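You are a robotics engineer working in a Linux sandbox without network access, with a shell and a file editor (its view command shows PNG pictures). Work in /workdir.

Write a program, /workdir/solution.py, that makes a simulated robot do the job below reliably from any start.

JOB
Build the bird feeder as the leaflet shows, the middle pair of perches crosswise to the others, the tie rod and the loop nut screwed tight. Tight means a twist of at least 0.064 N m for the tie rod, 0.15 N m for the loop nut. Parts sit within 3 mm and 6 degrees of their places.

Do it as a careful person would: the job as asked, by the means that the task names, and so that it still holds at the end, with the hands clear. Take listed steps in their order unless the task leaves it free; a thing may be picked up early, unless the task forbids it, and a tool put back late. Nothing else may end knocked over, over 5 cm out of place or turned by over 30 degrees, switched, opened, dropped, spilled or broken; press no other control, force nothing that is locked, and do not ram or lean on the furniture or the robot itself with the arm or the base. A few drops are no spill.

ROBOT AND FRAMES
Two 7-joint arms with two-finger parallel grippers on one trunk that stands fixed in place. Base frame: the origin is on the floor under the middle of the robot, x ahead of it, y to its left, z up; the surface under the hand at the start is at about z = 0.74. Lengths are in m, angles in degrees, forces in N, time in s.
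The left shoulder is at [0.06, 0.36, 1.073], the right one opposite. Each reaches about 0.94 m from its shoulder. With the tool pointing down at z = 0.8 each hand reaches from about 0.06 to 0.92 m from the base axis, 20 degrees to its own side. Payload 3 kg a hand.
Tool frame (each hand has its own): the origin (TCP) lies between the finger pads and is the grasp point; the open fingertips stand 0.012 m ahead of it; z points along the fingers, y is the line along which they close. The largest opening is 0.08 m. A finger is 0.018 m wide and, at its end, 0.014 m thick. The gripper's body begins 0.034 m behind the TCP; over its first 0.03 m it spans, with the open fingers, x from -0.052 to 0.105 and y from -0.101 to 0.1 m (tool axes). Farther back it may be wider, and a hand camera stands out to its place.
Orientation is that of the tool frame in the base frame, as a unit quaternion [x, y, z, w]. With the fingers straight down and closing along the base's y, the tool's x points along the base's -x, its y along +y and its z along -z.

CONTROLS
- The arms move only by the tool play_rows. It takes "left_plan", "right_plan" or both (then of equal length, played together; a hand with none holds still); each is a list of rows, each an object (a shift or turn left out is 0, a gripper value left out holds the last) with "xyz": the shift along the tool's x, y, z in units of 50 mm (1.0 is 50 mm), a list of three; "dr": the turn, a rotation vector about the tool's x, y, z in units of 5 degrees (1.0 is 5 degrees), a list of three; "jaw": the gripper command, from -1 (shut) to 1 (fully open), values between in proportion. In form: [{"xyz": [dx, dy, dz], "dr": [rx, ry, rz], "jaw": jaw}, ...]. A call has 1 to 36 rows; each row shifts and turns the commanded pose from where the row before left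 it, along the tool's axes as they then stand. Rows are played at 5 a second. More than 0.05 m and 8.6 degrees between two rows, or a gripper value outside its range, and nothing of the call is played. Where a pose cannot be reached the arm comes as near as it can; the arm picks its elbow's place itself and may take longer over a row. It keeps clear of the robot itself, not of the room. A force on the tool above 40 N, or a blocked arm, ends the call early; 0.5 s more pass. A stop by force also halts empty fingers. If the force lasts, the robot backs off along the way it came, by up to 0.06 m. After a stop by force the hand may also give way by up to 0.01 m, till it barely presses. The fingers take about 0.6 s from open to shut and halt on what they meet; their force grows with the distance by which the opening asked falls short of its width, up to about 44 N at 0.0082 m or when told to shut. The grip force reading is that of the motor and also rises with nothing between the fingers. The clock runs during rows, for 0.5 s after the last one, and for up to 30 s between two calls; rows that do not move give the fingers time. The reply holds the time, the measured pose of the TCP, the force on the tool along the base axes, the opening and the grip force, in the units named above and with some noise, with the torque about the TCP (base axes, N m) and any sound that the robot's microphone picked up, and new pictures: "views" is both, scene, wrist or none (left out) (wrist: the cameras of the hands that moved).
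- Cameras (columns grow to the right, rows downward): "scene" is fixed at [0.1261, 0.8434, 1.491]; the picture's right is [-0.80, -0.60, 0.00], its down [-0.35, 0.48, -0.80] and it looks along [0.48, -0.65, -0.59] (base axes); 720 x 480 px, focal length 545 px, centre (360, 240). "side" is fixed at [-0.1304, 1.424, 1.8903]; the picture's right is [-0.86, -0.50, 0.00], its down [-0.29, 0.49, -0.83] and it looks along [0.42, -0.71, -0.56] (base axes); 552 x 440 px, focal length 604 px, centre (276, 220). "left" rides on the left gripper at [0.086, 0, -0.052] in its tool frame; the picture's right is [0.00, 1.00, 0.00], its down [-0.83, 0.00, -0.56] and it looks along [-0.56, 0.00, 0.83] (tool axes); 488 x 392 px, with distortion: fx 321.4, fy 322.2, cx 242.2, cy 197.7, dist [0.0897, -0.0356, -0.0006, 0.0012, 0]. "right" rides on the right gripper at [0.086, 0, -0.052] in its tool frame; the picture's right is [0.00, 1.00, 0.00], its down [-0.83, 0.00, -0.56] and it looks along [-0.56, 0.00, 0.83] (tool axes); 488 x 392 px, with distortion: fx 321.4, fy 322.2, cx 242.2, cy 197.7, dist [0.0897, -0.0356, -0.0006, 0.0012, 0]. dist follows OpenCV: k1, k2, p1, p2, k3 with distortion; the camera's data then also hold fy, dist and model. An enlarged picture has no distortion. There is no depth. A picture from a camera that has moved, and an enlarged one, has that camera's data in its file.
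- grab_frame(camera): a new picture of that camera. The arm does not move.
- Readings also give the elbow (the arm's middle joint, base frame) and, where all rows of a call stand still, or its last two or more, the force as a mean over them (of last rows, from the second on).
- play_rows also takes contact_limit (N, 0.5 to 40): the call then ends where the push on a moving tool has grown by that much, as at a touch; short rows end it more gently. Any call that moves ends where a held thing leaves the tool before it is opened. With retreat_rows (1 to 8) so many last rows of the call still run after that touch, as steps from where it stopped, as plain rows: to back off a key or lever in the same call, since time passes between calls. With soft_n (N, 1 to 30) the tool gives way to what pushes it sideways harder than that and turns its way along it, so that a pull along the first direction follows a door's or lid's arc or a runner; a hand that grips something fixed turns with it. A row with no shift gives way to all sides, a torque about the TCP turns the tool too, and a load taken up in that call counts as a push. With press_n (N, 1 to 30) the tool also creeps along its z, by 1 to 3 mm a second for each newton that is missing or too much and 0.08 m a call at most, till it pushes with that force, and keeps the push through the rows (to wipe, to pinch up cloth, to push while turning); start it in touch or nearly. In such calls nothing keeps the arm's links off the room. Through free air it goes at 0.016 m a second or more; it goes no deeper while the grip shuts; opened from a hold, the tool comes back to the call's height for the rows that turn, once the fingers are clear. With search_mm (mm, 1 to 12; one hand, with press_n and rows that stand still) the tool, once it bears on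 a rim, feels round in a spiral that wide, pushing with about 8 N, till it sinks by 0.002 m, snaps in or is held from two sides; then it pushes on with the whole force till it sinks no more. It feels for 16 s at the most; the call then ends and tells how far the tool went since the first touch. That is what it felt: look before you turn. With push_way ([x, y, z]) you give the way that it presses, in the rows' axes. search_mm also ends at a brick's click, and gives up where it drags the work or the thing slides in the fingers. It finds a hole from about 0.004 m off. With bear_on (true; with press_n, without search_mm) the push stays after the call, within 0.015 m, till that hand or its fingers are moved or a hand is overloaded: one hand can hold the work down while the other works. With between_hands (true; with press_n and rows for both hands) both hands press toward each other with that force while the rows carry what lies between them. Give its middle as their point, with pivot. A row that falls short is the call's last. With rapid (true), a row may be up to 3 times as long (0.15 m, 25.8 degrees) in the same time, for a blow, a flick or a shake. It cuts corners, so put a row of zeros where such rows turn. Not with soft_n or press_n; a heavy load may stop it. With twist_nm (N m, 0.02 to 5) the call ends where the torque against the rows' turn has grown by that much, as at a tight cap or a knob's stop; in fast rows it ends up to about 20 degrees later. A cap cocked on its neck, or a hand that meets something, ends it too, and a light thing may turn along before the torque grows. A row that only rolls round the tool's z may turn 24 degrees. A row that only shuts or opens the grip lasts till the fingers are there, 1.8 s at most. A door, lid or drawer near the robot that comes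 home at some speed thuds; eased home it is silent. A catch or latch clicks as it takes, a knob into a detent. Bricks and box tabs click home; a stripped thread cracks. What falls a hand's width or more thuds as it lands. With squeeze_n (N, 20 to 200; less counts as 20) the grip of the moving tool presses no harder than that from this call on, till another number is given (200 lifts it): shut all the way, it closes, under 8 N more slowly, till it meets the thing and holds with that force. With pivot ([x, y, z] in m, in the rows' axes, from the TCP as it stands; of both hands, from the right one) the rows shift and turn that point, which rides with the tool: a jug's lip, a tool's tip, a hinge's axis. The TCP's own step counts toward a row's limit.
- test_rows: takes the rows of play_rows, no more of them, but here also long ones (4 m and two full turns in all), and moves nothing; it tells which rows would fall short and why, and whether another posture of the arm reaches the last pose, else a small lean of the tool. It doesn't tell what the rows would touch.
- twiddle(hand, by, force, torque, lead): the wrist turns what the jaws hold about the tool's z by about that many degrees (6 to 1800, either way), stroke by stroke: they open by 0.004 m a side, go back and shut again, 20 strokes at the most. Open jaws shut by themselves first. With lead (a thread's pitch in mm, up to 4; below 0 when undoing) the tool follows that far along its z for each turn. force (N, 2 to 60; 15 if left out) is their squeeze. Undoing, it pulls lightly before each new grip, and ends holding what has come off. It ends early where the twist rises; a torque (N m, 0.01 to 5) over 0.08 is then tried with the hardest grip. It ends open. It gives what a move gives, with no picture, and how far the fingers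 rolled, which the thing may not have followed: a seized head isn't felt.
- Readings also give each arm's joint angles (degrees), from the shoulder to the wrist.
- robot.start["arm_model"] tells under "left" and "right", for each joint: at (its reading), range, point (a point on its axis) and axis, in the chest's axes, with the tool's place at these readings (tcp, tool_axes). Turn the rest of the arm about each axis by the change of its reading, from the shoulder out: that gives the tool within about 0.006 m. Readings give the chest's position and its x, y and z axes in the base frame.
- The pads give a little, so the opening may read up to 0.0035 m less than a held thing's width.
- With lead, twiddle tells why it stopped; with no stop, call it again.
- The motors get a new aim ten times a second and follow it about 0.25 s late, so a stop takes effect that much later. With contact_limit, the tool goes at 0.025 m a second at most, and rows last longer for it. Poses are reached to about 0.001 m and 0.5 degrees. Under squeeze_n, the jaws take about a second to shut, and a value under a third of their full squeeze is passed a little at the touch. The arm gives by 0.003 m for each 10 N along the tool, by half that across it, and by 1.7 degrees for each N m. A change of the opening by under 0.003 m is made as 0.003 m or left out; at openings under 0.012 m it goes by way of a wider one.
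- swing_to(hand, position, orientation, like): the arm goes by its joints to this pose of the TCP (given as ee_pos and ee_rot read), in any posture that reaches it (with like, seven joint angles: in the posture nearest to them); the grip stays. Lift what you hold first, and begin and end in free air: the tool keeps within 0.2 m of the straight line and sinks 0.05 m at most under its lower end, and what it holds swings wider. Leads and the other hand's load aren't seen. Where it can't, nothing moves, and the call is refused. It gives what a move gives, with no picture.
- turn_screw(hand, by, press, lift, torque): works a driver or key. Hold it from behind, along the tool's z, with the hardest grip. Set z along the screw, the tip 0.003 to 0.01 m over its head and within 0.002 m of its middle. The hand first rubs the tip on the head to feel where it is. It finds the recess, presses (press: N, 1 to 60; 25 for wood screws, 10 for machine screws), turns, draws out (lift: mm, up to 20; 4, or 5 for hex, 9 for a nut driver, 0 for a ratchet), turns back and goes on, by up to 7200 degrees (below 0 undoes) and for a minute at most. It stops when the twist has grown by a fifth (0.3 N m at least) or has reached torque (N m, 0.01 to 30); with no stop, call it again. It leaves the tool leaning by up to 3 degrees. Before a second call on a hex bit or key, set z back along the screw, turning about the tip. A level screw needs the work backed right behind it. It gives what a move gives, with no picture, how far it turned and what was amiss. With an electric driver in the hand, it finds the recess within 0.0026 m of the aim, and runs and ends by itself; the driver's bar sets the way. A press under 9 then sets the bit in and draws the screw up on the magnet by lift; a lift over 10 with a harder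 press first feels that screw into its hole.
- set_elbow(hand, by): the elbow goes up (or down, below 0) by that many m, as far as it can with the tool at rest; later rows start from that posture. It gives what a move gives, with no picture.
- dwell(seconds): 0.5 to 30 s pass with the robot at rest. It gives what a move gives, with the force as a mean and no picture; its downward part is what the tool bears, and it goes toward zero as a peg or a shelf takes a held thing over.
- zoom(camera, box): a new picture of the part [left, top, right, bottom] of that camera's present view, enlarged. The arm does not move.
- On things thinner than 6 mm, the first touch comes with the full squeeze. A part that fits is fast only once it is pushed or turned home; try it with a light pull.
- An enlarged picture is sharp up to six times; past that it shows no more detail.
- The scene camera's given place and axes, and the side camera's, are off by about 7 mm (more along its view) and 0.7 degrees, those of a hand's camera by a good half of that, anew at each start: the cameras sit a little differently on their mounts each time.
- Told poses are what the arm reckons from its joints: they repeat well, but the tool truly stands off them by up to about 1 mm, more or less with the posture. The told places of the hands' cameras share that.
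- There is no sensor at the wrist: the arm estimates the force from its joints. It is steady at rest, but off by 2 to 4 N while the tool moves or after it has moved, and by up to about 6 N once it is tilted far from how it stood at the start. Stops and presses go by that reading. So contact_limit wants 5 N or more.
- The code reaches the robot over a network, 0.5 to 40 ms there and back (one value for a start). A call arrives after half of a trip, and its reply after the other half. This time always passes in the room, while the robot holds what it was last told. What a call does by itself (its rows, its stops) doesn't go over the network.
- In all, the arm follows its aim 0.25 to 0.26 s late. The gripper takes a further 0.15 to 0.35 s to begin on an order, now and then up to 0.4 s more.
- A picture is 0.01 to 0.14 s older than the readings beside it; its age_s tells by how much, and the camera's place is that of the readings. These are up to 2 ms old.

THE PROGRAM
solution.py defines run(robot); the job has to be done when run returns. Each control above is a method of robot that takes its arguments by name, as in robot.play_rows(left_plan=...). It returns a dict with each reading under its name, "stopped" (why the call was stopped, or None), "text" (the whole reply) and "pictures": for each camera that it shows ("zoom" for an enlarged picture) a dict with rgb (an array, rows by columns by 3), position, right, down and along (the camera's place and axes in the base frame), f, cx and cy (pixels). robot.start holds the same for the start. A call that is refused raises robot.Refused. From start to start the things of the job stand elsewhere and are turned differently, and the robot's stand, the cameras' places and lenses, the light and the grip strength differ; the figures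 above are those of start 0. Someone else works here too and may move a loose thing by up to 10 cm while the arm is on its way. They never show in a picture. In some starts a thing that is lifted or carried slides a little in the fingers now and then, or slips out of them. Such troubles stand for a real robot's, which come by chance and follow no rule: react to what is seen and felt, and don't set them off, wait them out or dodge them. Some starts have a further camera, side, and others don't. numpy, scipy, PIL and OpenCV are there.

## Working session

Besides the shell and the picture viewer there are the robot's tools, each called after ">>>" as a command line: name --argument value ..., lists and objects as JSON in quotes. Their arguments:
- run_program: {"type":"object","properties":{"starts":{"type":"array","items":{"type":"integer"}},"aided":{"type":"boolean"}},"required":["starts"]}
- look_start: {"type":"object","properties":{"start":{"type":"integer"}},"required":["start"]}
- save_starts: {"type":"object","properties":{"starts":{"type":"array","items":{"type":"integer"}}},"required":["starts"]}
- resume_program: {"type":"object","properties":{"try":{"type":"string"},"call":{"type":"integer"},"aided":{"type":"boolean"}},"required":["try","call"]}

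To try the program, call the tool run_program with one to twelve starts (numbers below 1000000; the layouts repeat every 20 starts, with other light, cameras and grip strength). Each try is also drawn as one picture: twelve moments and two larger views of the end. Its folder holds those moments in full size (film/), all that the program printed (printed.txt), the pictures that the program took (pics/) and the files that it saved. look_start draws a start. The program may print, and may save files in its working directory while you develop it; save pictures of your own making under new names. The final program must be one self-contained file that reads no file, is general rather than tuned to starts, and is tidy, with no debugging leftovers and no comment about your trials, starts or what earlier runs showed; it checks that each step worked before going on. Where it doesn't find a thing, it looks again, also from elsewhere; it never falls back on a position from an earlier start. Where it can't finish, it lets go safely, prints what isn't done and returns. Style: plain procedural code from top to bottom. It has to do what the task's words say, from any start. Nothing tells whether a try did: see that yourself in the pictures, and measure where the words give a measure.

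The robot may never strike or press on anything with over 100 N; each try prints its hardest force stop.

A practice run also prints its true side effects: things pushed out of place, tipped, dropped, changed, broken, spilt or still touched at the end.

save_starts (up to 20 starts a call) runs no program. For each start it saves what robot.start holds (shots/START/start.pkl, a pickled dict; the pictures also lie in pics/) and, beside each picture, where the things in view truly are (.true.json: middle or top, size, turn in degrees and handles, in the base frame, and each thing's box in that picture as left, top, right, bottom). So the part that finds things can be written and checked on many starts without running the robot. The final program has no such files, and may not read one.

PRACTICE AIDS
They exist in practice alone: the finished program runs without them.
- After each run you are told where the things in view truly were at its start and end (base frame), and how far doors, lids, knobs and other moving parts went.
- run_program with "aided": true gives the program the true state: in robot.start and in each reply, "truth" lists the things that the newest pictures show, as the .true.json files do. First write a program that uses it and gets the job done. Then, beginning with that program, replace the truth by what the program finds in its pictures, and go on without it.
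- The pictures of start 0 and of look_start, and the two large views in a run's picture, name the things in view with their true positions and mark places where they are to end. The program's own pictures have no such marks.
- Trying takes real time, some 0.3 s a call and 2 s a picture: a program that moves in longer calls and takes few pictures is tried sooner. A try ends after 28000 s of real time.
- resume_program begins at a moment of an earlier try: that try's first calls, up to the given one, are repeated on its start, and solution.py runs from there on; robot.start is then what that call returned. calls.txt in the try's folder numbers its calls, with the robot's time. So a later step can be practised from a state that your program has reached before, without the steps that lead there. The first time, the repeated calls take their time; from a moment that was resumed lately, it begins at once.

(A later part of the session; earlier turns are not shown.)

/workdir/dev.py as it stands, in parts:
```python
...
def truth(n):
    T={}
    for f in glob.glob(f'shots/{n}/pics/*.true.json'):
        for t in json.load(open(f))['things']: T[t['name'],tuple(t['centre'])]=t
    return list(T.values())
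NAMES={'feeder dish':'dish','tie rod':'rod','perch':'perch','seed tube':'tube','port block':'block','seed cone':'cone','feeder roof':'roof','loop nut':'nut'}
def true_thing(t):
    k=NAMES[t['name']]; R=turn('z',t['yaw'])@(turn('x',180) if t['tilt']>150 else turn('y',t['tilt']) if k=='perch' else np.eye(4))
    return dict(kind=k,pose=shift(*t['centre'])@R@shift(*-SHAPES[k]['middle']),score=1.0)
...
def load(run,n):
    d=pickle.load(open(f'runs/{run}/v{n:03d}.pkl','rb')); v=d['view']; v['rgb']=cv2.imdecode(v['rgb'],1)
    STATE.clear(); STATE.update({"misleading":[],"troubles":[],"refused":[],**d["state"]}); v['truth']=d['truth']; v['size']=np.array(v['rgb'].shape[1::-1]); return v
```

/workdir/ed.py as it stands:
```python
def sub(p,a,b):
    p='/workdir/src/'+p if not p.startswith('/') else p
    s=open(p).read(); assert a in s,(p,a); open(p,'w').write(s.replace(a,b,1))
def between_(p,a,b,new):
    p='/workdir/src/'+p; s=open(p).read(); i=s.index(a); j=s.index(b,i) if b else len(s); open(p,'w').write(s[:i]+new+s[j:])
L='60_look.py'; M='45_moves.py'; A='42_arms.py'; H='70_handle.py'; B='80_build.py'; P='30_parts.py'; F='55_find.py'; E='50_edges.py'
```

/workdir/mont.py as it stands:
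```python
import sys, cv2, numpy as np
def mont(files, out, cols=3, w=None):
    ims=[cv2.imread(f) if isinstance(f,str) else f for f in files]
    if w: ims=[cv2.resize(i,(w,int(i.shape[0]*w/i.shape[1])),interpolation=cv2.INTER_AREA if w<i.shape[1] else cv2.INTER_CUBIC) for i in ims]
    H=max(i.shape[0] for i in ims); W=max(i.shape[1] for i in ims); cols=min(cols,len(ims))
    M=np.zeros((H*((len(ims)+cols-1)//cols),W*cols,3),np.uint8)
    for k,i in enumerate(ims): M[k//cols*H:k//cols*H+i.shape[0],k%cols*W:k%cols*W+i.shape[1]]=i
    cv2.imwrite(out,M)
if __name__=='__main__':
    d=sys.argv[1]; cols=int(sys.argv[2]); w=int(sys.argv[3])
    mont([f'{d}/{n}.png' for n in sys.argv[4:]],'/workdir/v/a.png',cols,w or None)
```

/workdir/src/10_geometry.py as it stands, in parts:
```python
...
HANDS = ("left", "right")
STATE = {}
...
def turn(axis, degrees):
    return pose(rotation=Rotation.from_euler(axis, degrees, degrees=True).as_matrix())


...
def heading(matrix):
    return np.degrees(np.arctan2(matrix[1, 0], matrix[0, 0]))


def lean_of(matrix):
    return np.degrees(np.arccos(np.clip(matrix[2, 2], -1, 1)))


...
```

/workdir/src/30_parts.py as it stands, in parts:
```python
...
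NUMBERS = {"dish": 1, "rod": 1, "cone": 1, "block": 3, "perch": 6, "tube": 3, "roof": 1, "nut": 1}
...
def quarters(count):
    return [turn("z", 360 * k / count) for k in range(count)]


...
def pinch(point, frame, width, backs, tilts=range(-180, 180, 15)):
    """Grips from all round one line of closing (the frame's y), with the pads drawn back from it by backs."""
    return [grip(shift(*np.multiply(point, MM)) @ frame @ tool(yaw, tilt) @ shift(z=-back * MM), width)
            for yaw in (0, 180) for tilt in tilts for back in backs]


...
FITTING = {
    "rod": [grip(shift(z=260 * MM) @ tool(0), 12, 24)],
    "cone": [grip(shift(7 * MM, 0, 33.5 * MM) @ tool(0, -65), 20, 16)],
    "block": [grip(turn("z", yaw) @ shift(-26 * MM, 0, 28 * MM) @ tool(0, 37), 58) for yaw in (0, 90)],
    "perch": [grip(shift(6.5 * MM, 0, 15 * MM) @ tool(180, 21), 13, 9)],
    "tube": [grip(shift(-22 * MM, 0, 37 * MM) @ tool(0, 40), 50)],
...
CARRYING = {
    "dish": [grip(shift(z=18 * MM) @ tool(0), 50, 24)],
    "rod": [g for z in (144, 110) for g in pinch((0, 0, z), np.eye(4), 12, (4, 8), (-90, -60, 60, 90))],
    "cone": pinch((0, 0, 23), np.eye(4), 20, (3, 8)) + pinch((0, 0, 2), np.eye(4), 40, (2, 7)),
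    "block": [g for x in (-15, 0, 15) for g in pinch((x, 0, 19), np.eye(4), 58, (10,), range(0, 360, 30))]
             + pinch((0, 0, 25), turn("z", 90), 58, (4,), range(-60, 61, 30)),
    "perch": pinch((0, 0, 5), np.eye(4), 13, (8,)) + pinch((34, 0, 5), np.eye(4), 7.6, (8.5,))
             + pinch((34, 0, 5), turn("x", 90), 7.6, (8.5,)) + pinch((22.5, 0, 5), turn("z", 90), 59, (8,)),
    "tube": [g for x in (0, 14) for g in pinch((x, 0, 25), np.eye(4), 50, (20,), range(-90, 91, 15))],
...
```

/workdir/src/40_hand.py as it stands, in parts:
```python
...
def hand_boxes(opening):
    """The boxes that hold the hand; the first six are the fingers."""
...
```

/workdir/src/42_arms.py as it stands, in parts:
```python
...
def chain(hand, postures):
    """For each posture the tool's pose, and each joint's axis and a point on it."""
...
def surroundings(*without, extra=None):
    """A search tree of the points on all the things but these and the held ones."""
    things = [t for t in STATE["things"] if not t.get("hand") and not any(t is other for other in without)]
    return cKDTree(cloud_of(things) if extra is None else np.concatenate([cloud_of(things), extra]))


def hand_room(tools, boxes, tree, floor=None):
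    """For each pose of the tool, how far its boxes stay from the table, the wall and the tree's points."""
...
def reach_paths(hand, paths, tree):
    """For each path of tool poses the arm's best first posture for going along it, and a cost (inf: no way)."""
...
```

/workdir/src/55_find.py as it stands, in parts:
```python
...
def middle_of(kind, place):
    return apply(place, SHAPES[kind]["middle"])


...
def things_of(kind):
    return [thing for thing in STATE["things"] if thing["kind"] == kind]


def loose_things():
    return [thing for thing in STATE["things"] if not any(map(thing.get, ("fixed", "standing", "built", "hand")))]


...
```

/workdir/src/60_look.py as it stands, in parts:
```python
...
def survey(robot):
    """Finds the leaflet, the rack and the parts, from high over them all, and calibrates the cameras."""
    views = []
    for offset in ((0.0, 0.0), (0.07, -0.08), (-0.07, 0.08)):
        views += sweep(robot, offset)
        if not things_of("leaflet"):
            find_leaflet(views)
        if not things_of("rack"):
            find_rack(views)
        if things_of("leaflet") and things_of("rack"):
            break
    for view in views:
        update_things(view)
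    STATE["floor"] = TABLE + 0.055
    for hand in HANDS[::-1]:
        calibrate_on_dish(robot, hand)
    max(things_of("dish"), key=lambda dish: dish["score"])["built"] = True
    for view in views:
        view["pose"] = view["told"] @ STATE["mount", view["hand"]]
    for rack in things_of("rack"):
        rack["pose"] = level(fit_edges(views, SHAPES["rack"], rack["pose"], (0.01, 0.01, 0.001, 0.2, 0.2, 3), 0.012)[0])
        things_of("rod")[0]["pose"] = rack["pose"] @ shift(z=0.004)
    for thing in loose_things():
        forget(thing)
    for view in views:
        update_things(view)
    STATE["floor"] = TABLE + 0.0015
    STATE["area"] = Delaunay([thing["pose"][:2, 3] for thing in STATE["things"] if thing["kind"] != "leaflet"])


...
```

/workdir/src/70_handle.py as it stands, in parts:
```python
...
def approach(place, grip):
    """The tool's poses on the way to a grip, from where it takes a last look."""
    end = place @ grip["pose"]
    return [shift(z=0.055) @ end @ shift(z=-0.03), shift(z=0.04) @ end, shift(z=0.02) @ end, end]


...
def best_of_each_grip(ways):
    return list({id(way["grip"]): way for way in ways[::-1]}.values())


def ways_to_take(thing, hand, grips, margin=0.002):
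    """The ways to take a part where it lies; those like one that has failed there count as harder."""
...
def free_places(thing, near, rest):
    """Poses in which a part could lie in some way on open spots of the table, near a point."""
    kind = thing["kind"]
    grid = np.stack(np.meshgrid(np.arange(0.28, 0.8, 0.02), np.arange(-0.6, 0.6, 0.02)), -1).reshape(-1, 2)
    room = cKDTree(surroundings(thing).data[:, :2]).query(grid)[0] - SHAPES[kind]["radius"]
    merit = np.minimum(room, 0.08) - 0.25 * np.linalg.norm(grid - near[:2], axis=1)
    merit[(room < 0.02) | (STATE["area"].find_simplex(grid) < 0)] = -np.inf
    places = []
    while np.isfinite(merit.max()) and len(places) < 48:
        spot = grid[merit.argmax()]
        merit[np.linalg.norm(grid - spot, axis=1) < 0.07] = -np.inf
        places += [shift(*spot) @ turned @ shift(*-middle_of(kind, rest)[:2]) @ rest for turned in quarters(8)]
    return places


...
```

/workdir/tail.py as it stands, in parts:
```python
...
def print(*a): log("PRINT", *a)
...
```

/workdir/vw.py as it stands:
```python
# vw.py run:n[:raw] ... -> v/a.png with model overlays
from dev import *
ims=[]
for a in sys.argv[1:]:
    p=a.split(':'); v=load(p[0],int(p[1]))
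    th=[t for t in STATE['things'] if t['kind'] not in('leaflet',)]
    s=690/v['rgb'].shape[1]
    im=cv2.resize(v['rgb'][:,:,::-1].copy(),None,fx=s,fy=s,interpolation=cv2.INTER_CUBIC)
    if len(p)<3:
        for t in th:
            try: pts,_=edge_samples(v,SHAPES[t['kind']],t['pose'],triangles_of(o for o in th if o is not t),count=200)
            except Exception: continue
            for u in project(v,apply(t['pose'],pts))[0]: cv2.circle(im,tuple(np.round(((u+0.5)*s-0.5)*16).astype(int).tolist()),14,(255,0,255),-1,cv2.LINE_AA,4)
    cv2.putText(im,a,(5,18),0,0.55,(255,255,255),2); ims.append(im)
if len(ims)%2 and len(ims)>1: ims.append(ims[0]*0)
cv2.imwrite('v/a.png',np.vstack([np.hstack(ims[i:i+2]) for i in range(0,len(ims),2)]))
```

```bash
cd /workdir && cat > t26.py <<'EOF'
exec(open('dev.py').read())
s,_,_=pickle.load(open('runs/024_start22/cp_s0.pkl','rb')); STATE.clear(); STATE.update({"misleading":[],**s})
for t in STATE['things']: print(t['kind'],middle_of(t['kind'],t['pose']).round(3),round(heading(t['pose'])),round(lean_of(t['pose'])),round(t.get('score',0),2))
print('wall',STATE['wall'])
p=true_thing([t for t in truth(2) if t['name']=='perch' and t['centre'][0]>.8][0])
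keep=[t for t in STATE['things'] if t['kind'] in('rack','leaflet','dish','roof')]; STATE['things']=keep+[p]; tree=surroundings()
G=FITTING['perch']+CARRYING['perch']
for i,g in enumerate(G):
    path=np.array(approach(p['pose'],g)); r=hand_room(path,hand_boxes(g['opening']),tree).min()
    if r>0:
        out=[]
        for h in HANDS:
            q,c=reach_paths(h,[path],tree); w=path[:,:3,3]-.2*path[:,:3,2]-STATE['arm',h]['points'][0]; out.append((round(float(c[0]),1),np.linalg.norm(w,axis=1).max().round(3)))
        print(i,g['width'],round(r*1000,1),path[-1][:3,2].round(2),out)
EOF
python3 t26.py
```

```text
leaflet [0.935 0.258 0.88 ] -2 0 0.71
rack [ 0.612 -0.205  0.77 ] 80 0 0.74
rod [ 0.603 -0.318  0.888] 80 0 0.74
dish [0.664 0.045 0.75 ] -11 0 0.67
block [0.655 0.202 0.759] 90 0 0.67
block [0.491 0.027 0.759] 67 0 0.61
block [0.441 0.234 0.759] 166 0 0.51
cone [0.483 0.389 0.754] -3 0 0.7
perch [ 0.606 -0.162  0.76 ] 170 2 0.74
perch [ 0.612 -0.126  0.76 ] 170 2 0.64
perch [0.83  0.038 0.746] 86 13 0.55
tube [0.783 0.343 0.766] 167 90 0.79
tube [0.763 0.189 0.766] 59 0 0.78
tube [0.544 0.272 0.766] 44 0 0.58
roof [ 0.469 -0.202  0.759] 85 0 0.84
perch [0.373 0.385 0.75 ] 84 180 0.53
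nut [ 0.863 -0.337  0.749] 158 105 0.72
perch [ 0.601 -0.196  0.761] 169 2 0.88
perch [ 0.597 -0.23   0.76 ] 170 2 0.67
perch [ 0.616 -0.433  0.746] -10 13 0.72
wall 1.1120406338746647
14 0.013000000000000001 6.5 [ 0.    0.03 -1.  ] [(inf, np.float64(0.853)), (inf, np.float64(0.861))]
15 0.013000000000000001 6.5 [ 0.02  0.29 -0.96] [(inf, np.float64(0.874)), (inf, np.float64(0.837))]
16 0.013000000000000001 6.5 [ 0.04  0.53 -0.85] [(inf, np.float64(0.898)), (inf, np.float64(0.82))]
33 0.013000000000000001 6.5 [ 0.05  0.73 -0.68] [(inf, np.float64(0.924)), (inf, np.float64(0.811))]
34 0.013000000000000001 6.5 [ 0.04  0.53 -0.85] [(inf, np.float64(0.898)), (inf, np.float64(0.82))]
35 0.013000000000000001 6.5 [ 0.02  0.29 -0.96] [(inf, np.float64(0.874)), (inf, np.float64(0.837))]
36 0.013000000000000001 6.5 [ 0.    0.03 -1.  ] [(inf, np.float64(0.853)), (inf, np.float64(0.861))]
64 0.0076 0.7 [ 0.04  0.53 -0.85] [(inf, np.float64(0.885)), (inf, np.float64(0.835))]
81 0.0076 0.7 [ 0.05  0.73 -0.68] [(inf, np.float64(0.91)), (inf, np.float64(0.825))]
82 0.0076 0.7 [ 0.04  0.53 -0.85] [(inf, np.float64(0.885)), (inf, np.float64(0.835))]
```

```bash
cd /workdir && cat >> t26.py <<'EOF'
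print('rolled')
for roll in (15,-15,25,-25):
  for g in pinch((30,0,5),turn('x',roll),7.6,(8.5,)):
    g={**g,'opening':.016}
    path=np.array(approach(p['pose'],g)); r=hand_room(path,hand_boxes(g['opening']),tree).min()
    if r>0:
        out=[round(float(reach_paths(h,[path],tree)[1][0]),1) for h in HANDS]
        if min(out)<99: print(roll,round(r*1000,1),path[-1][:3,2].round(2),out)
print('length')
for g in pinch((21.5,0,5),turn('y',-13)@turn('z',90),59,(0,4,8)):
    path=np.array(approach(p['pose'],g)); r=hand_room(path,hand_boxes(g['opening']),tree).min()
    if r>0:
        out=[round(float(reach_paths(h,[path],tree)[1][0]),1) for h in HANDS]
        if min(out)<99: print(round(r*1000,1),path[-1][:3,2].round(2),path[-1][2,3].round(3),out)
q=np.random.uniform(*STATE['arm','right']['limits'].T,(200000,7)); T=chain('right',q)[0]; w=T[:,:3,3]-.2*T[:,:3,2]-STATE['arm','right']['points'][0]; print(np.linalg.norm(w,axis=1).max(),STATE['arm','right']['points'][0],np.degrees(STATE['arm','right']['limits']).round().tolist())
EOF
python3 t26.py | sed -n '/rolled/,$p'; python3 vw.py 024_start22:3 024_start22:4 024_start22:6 024_start22:5
```

```text
rolled
length
0.9 [ 0.71 -0.05 -0.71] 0.754 [0.5, 0.6]
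3.8 [ 0.71 -0.05 -0.71] 0.757 [0.5, 0.5]
1.6 [ 0.5  -0.03 -0.87] 0.755 [0.4, inf]
5.1 [ 0.5  -0.03 -0.87] 0.759 [0.3, 0.8]
2.9 [ 0.26 -0.02 -0.97] 0.755 [0.5, inf]
3.5 [ 0.26 -0.02 -0.97] 0.759 [0.5, inf]
2.9 [ 0.26 -0.02 -0.97] 0.755 [0.4, inf]
6.7 [ 0.26 -0.02 -0.97] 0.759 [0.4, inf]
1.6 [ 0.5  -0.03 -0.87] 0.755 [0.4, inf]
5.1 [ 0.5  -0.03 -0.87] 0.759 [0.4, 0.8]
0.8075973585570845 [ 0.06   -0.36    1.0729] [[-159.0, 159.0], [-94.0, 94.0], [-159.0, 159.0], [11.0, 169.0], [-159.0, 159.0], [0.0, 174.0], [-204.0, 114.0]]
```

View /workdir/v/a.png

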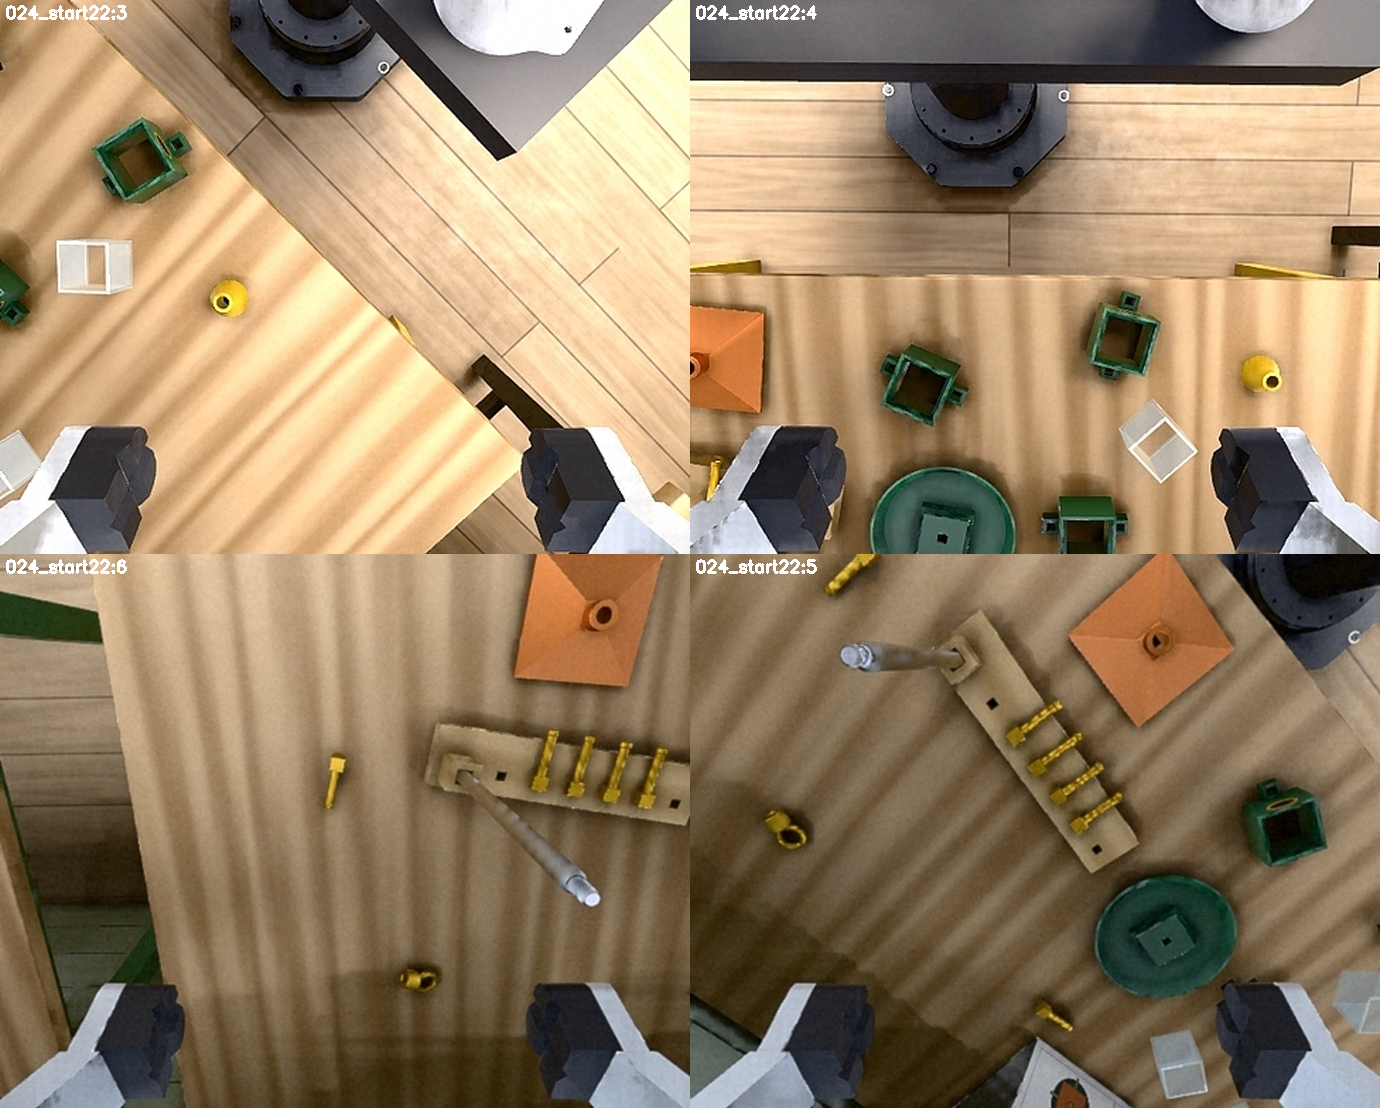

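```bash
cd /workdir && cat > e34.py <<'EOF'
from ed import *
sub(P,''' + pinch((22.5, 0, 5), turn("z", 90), 59, (8,)),''','''
             + pinch((22.5, 0, 5), turn("z", 90), 59, (8,), range(0, 360, 30))
             + pinch((21.5, 0, 5), turn("y", -13) @ turn("z", 90), 59, (6,), range(-45, 46, 15)),''')
sub(H,'''    merit[(room < 0.02) | (STATE["area"].find_simplex(grid) < 0)] = -np.inf
''','''    beyond = [STATE["area"].find_simplex(grid + 0.015 * way[:2, 0]) < 0 for way in quarters(4)]
    merit[(room < 0.02) | np.any(beyond, 0)] = -np.inf
''')
sub(L,'''    STATE["area"] = Delaunay([thing["pose"][:2, 3] for thing in STATE["things"] if thing["kind"] != "leaflet"])
''','''    likeliest = [thing for kind, number in NUMBERS.items()
                 for thing in sorted(things_of(kind), key=lambda thing: -thing["score"])[:number]]
    STATE["area"] = Delaunay([thing["pose"][:2, 3] for thing in likeliest])
''')
EOF
python3 e34.py; cat > t27.py <<'EOF'
# nut plan from real survey states
exec(open('dev.py').read())
for f in sorted(glob.glob('runs/02[2-9]_start*/cp_s0.pkl')+glob.glob('runs/03*_start*/cp_s0.pkl')):
    s,_,_=pickle.load(open(f,'rb')); STATE.clear(); STATE.update({"misleading":[],"troubles":[],"refused":[],**s})
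    cnt={k:len(things_of(k))-n for k,n in NUMBERS.items() if len(things_of(k))!=n}
    nuts=things_of('nut'); STATE['things']=[t for t in STATE['things'] if t['kind'] in('rack','leaflet','dish','nut')]
    for t in nuts:
        takes=best_of_each_grip(sorted((w for h in HANDS for w in ways_to_take(t,h,FITTING['nut']+CARRYING['nut'],.0005)),key=cost_of))
        print(f.split('/')[1],cnt,middle_of('nut',t['pose']).round(2),round(lean_of(t['pose'])),round(t['score'],2),len(takes),[(w['hand'][0],round(w['cost'],1)) for w in sorted(takes,key=cost_of)[:3]])
EOF
python3 t27.py
```

```text
022_start1 {} [ 0.44 -0.43  0.75] 105 0.74 40 [('r', np.float64(0.8)), ('r', np.float64(0.8)), ('r', np.float64(0.9))]
022_start10 {'block': 2} [ 0.46 -0.34  0.75] 105 0.82 48 [('r', np.float64(0.8)), ('r', np.float64(0.8)), ('r', np.float64(0.8))]
022_start3 {'block': 1, 'perch': 1, 'tube': 1, 'nut': 1} [ 0.63 -0.45  0.76] 0 0.36 7 [('r', np.float64(0.6)), ('r', np.float64(1.4)), ('r', np.float64(1.4))]
022_start3 {'block': 1, 'perch': 1, 'tube': 1, 'nut': 1} [ 0.62 -0.47  0.76] 0 0.4 7 [('r', np.float64(0.5)), ('r', np.float64(1.3)), ('r', np.float64(1.3))]
022_start5 {'block': 2} [ 0.8  -0.32  0.75] 105 0.52 32 [('r', np.float64(0.6)), ('r', np.float64(0.6)), ('r', np.float64(0.6))]
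022_start8 {'block': 2} [ 0.35 -0.35  0.75] 105 0.8 18 [('r', np.float64(1.1)), ('r', np.float64(1.1)), ('r', np.float64(1.2))]
024_start20 {'block': 1} [ 0.44 -0.39  0.75] 105 0.76 44 [('r', np.float64(0.8)), ('r', np.float64(0.8)), ('r', np.float64(0.9))]
024_start22 {'perch': 1} [ 0.86 -0.34  0.75] 105 0.72 28 [('r', np.float64(0.8)), ('r', np.float64(0.8)), ('r', np.float64(0.9))]
024_start24 {'block': 2, 'perch': 1, 'tube': 1} [ 0.52 -0.34  0.75] 104 0.83 44 [('r', np.float64(0.7)), ('r', np.float64(0.7)), ('r', np.float64(0.8))]
024_start26 {'block': 1} [ 0.57 -0.29  0.75] 105 0.68 28 [('r', np.float64(0.7)), ('r', np.float64(0.7)), ('r', np.float64(0.7))]
024_start27 {'block': 2} [ 0.55 -0.44  0.75] 105 0.63 44 [('r', np.float64(0.6)), ('r', np.float64(0.6)), ('r', np.float64(0.7))]
024_start29 {'block': 1, 'tube': 1} [ 0.37 -0.38  0.75] 105 0.77 16 [('r', np.float64(1.1)), ('r', np.float64(1.1)), ('r', np.float64(1.1))]
```

```bash
cd /workdir && cat > t28.py <<'EOF'
exec(open('dev.py').read())
for f in sorted(glob.glob('runs/02[2-9]_start*/cp_s0.pkl')):
    s,_,_=pickle.load(open(f,'rb')); STATE.clear(); STATE.update(s); n=int(f.split('start')[1].split('/')[0])%20
    T=truth(n); out=[]; low={}
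    for t in loose_things():
        m=middle_of(t['kind'],t['pose']); ok=any(NAMES[x['name']]==t['kind'] and np.linalg.norm(m-x['centre'])<.02 for x in T)
        if not ok and not(t['kind']=='nut' and t['score']>.5): out.append((t['kind'],m[:2].round(2).tolist(),round(t['score'],2)))
        if ok: low[t['kind']]=round(min(low.get(t['kind'],1),t['score']),2)
    miss=[(x['name'],x['centre']) for x in T if not any(NAMES[x['name']]==t['kind'] and np.linalg.norm(middle_of(t['kind'],t['pose'])-x['centre'])<.02 for t in STATE['things'])]
    print(f.split('/')[1],out,'| lowest',low,'| missing',miss)
EOF
python3 t28.py
```

```text
022_start1 [] | lowest {'block': 0.43, 'tube': 0.67, 'cone': 0.81, 'perch': 0.68, 'roof': 0.89} | missing []
022_start10 [('block', [0.81, -0.67], 0.43), ('block', [0.37, -0.72], 0.42)] | lowest {'block': 0.48, 'roof': 0.89, 'perch': 0.56, 'tube': 0.67, 'cone': 0.71} | missing []
022_start3 [('nut', [0.63, -0.45], 0.36), ('tube', [0.54, -0.72], 0.35), ('block', [0.37, -0.75], 0.41), ('nut', [0.62, -0.47], 0.4), ('perch', [0.62, -0.11], 0.46)] | lowest {'block': 0.53, 'perch': 0.57, 'tube': 0.67, 'cone': 0.86, 'roof': 0.82} | missing []
022_start5 [('block', [0.79, -0.68], 0.33), ('block', [0.33, -0.71], 0.35)] | lowest {'block': 0.48, 'roof': 0.91, 'cone': 0.83, 'perch': 0.56, 'tube': 0.63} | missing []
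022_start8 [('block', [0.8, -0.75], 0.44), ('block', [0.3, -0.75], 0.38)] | lowest {'block': 0.51, 'perch': 0.55, 'tube': 0.74, 'cone': 0.83, 'roof': 0.92} | missing []
024_start20 [('block', [0.37, -0.72], 0.36)] | lowest {'block': 0.39, 'cone': 0.71, 'perch': 0.69, 'tube': 0.54, 'roof': 0.9} | missing []
024_start22 [('perch', [0.37, 0.39], 0.53)] | lowest {'block': 0.51, 'cone': 0.7, 'perch': 0.55, 'tube': 0.58, 'roof': 0.84} | missing []
024_start24 [('block', [0.86, -0.75], 0.39), ('tube', [0.54, -0.72], 0.35), ('block', [0.37, -0.76], 0.45), ('perch', [0.61, -0.29], 0.42)] | lowest {'block': 0.4, 'roof': 0.86, 'perch': 0.49, 'tube': 0.73, 'cone': 0.87} | missing []
024_start26 [('block', [0.62, -0.59], 0.38)] | lowest {'block': 0.37, 'perch': 0.54, 'tube': 0.6, 'cone': 0.81, 'roof': 0.91} | missing []
024_start27 [('block', [0.77, -0.68], 0.36), ('block', [0.31, -0.72], 0.38)] | lowest {'block': 0.46, 'perch': 0.56, 'tube': 0.62, 'cone': 0.76, 'roof': 0.84} | missing []
024_start29 [('block', [0.76, -0.68], 0.48), ('tube', [0.5, -0.67], 0.42)] | lowest {'block': 0.48, 'perch': 0.55, 'tube': 0.62, 'cone': 0.82, 'roof': 0.84} | missing []
```

```bash
cd /workdir && ls && wc -l src/* && cat build.sh && cat tail.py && cat d_exp.py
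```

```text
__pycache__
build.sh
bundle.py
d_exp.py
d_nut.py
dev.py
dims.py
e1.py
e2.py
e3.py
e30.py
e31.py
e32.py
e33.py
e34.py
ed.py
kin0.py
lg.sh
lib0.py
meas.py
mk.py
mont.py
ov.py
pics
runs
shots
solution.py
src
start0
t1.py
t10.py
t11.py
t12.py
t13.py
t14.py
t15.py
t16.py
t17.py
t18.py
t19.py
t2.py
t20.py
t21.py
t22.py
t23.py
t24.py
t25.py
t26.py
t27.py
t28.py
t3.py
t4.py
t5.py
t6.py
t7.py
t8.py
t9.py
tail.py
v
vw.py
    76 src/10_geometry.py
    52 src/20_shapes.py
   109 src/30_parts.py
    45 src/40_hand.py
   228 src/42_arms.py
   145 src/45_moves.py
   161 src/50_edges.py
   285 src/55_find.py
   288 src/60_look.py
   274 src/70_handle.py
   589 src/80_build.py
  2252 total
#!/bin/bash
# build.sh [dev files...]: src/*.py (+ dev files) -> solution.py
cd /workdir; cat src/*.py "$@" > solution.py; python3 -m py_compile solution.py && wc -l solution.py


# ================================================================ development aids (not in the final program)
import pickle as _pickle, time as _time, traceback as _tb, zlib as _zlib, base64 as _b64
np.set_printoptions(precision=4, suppress=True, linewidth=200)
_D = {"n": 0, "calls": 0, "t0": _time.time(), "c0": _time.process_time(), "truth": [], "view": None, "fits": []}
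_NAMES = {'feeder dish': 'dish', 'tie rod': 'rod', 'perch': 'perch', 'seed tube': 'tube', 'port block': 'block', 'seed cone': 'cone', 'feeder roof': 'roof', 'loop nut': 'nut'}
def log(*a):
    with open("log.txt", "a") as f: _print(f"[{STATE['now']['time_s']:.0f}s c{_D['calls']} v{_D['n']}]", *a, file=f)
_print = print
def print(*a): log("PRINT", *a)
class _Robot:
    def __init__(self, r): self.r = r; self.start = r.start; self.Refused = r.Refused
    def __getattr__(self, name):
        def call(**kw):
            _D["calls"] += 1
            reply = getattr(self.r, name)(**kw)
            if reply.get("truth"): _D["truth"] = reply["truth"]["things"] if isinstance(reply["truth"], dict) else reply["truth"]
            text = [l for l in reply["text"].split("\n") if l and not l.startswith(("left_", "right_", "chest", "time_s"))]
            if name != "zoom" and (reply.get("stopped") or any(w in reply["text"] for w in ("reach", "short", "thud", "crack", "click", "sound", "heard", "strokes"))): log("  !", name, (reply.get("stopped") or "")[:90], " ".join(t for t in text if "joints allow" not in t and t != reply.get("stopped"))[:160])
            return reply
        return call
def _small(v): return {k: (cv2.imencode(".jpg", x, [cv2.IMWRITE_JPEG_QUALITY, 97])[1] if k == "rgb" else x) for k, x in v.items() if k not in ("slopes", "masks")}
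def _state(): return {k: ([{a: b for a, b in t.items() if a != "views"} for t in v] if k == "things" else {a: b for a, b in v.items() if a != "pictures"} if k == "now" else v) for k, v in STATE.items() if k != "misleading"}
_photo = photograph
def photograph(robot, hand, points=None):
    v = _photo(robot, hand, points); _D["n"] += 1; v["id"] = _D["n"]
    _pickle.dump({"view": _small(v), "state": _state(), "truth": _D["truth"]}, open(f"v{_D['n']:03d}.pkl", "wb")); return v
def err(thing):
    m = middle_of(thing["kind"], thing["pose"]); c = [t for t in _D["truth"] if _NAMES.get(t["name"]) == thing["kind"]]
    if not c: return "no truth"
    t = min(c, key=lambda t: np.linalg.norm(m - t["centre"]))
    return f"err {np.round((m - t['centre']) * 1000, 1)} lean {lean_of(thing['pose']):.1f}/{t['tilt']} yaw {heading(thing['pose']):.1f}/{t['yaw']}"
def show_things():
    for t in STATE["things"]: log("   ", t["kind"], middle_of(t["kind"], t["pose"]).round(3), f"lean {lean_of(t['pose']):.0f} yaw {heading(t['pose']):.0f} s {t.get('score', 0):.2f}")
def checkpoint(name):
    _pickle.dump((_state(), _D["calls"], _D["n"]), open(f"cp_{name}.pkl", "wb")); log("checkpoint", name, f"cpu {_time.process_time() - _D['c0']:.0f} real {_time.time() - _D['t0']:.0f}")
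def restore(robot, text):
    s, _D["calls"], _D["n"] = _pickle.loads(_zlib.decompress(_b64.b64decode(text))); STATE.clear(); STATE.update({"misleading": [], "troubles": [], "refused": [], "astray": False, **s}); note(robot.start)
_measure = measure
def measure(views, things, frame, spread, search):
    m, share = _measure(views, things, frame, spread, search); c = m @ frame
    if _tb.extract_stack()[-2].name == "fit_feeder" or _tb.extract_stack()[-3].name == "fit_feeder": return m, share
    log("    fit", "+".join(t["kind"] for t in things[:2]), [v.get("id") for v in views], f"{share:.2f}", ((c[:3, 3] - frame[:3, 3]) @ frame[:3, :3] * 1000).round(1), np.degrees(rotation_vector(frame[:3, :3].T @ c[:3, :3])).round(1)); return m, share
def _wrap(name, after):
    f = globals()[name]
    def g(*a, **k):
        r = f(*a, **k); after(r, *a); return r
    globals()[name] = g
_wrap("sharpen", lambda r, robot, h, t: log("  sharpen", h, t["kind"], err(t)))
_wrap("grasp", lambda r, robot, h, t, g: t["kind"] in THREADS and t["pose"][2, 3] and False or log("  grasp", h, t["kind"], gap(h)))
_wrap("measure_hold", lambda r, v, t: log("  hold", err(t)))
_wrap("sight_seat", lambda r, robot, t, st, *a: log("  support", err(last_built(st["support"]))))
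_wrap("sight_rod_top", lambda r, robot, t: log("  rod top", r, "axis", last_built("dish")["pose"][:2, 3]))
_wrap("descend", lambda r, robot, t, p, hs: log("  descend", r, ((t["pose"][:3, 3] - p[:3, 3]) * 1000).round(1), STATE["now"][t["hand"] + "_ft_force"]))
_wrap("is_seated", lambda r, v, t, st: log("  seated", r, err(t)))
_wrap("look_closely", lambda r, robot, t: log("  looked", t["kind"], [(x["kind"], round(x["score"], 2), err(x)) for x in STATE["things"] if x.get("views")]))
_wrap("turn_feeder", lambda r, robot, d: log("  turned", d, err(last_built("dish"))))
_wrap("put_down", lambda r, robot, h, *p: log("  put down", h))
_carry = carry_out
def carry_out(robot, step):
    n = len(built_things()) - 1
    checkpoint(f"s{n}"); log("STEP", n, step["kind"]); _carry(robot, step)
_recover = recover
def recover(robot, step):
    _D["rec"] = _D.get("rec", 0) + 1; checkpoint(f"h{_D['rec']}"); return _recover(robot, step)
def steps(robot, first, last, hitch=False):
    try:
        if hitch: recover(robot, LEAFLET[first])
        for n in range(first, last): carry_out(robot, LEAFLET[n])
        checkpoint(f"s{last}")
    except Exception: print(_tb.format_exc()); checkpoint("fail")
_run = run
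def run(robot):
    try: _run(_Robot(robot)); checkpoint("end")
    except Exception: print(_tb.format_exc()); checkpoint("fail")
_wrap("has_caught", lambda r, robot, t, st: log("  caught", r))
_wrap("turns_along", lambda r, robot, h, lean: log("  turns along", r))
_wrap("stroke", lambda r, robot, h, d, p, *a: log("  stroke", round(d), round(r), tool_pose(h)[:3, 3], STATE["now"][h + "_ft_force"], STATE["now"][h + "_wrist_torque"][2]))
_wrap("sight_feeder", lambda r, robot, h, *d: log("  feeder", err(last_built("dish"))))
_wrap("locate_feeder", lambda r, robot: log("  located", err(last_built("dish"))))
_wrap("part_at_place", lambda r, v, st: log("  at place", r and (round(r["score"], 2), err(r))))
_wrap("hand_over", lambda r, robot, g, gs: log("  handed over from", g))
_wrap("post_watcher", lambda r, robot, t, p: log("  watcher", r, r and tool_pose(r)[:3, 3], f"perch way {heading(p):.0f}"))

def _exp(r, robot, h, nut):
    if not r: return
    checkpoint("tight")
    for lean in (None, 0.0, 0.0045, 0.009):
        play(robot, h, rolling(-180 * (room_to_roll(h) < 140)))
        if lean is not None: grasp(robot, h, nut, nut["grip"]); play(robot, h, advancing(lean))
        T=[]; F=[]
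        for k in range(12):
            play(robot, h, rolling(5.9, 6) + [{}] * 2); T.append(STATE["now"][h + "_wrist_torque"][2]); F.append(STATE["now"][h + "_ft_force"][2])
        if lean is None: play(robot, h, rolling(-12 * 5.9))
        else: play(robot, h, advancing(-lean)); release(robot, h)
        log("  EXP", lean, "torque %.3f +- %.3f" % (np.mean(T[2:]), np.std(T[2:])), "force %.1f" % np.mean(F[2:]), T)
        sight_feeder(robot, h, -96, 88)
_wrap("screw_nut", _exp)
```

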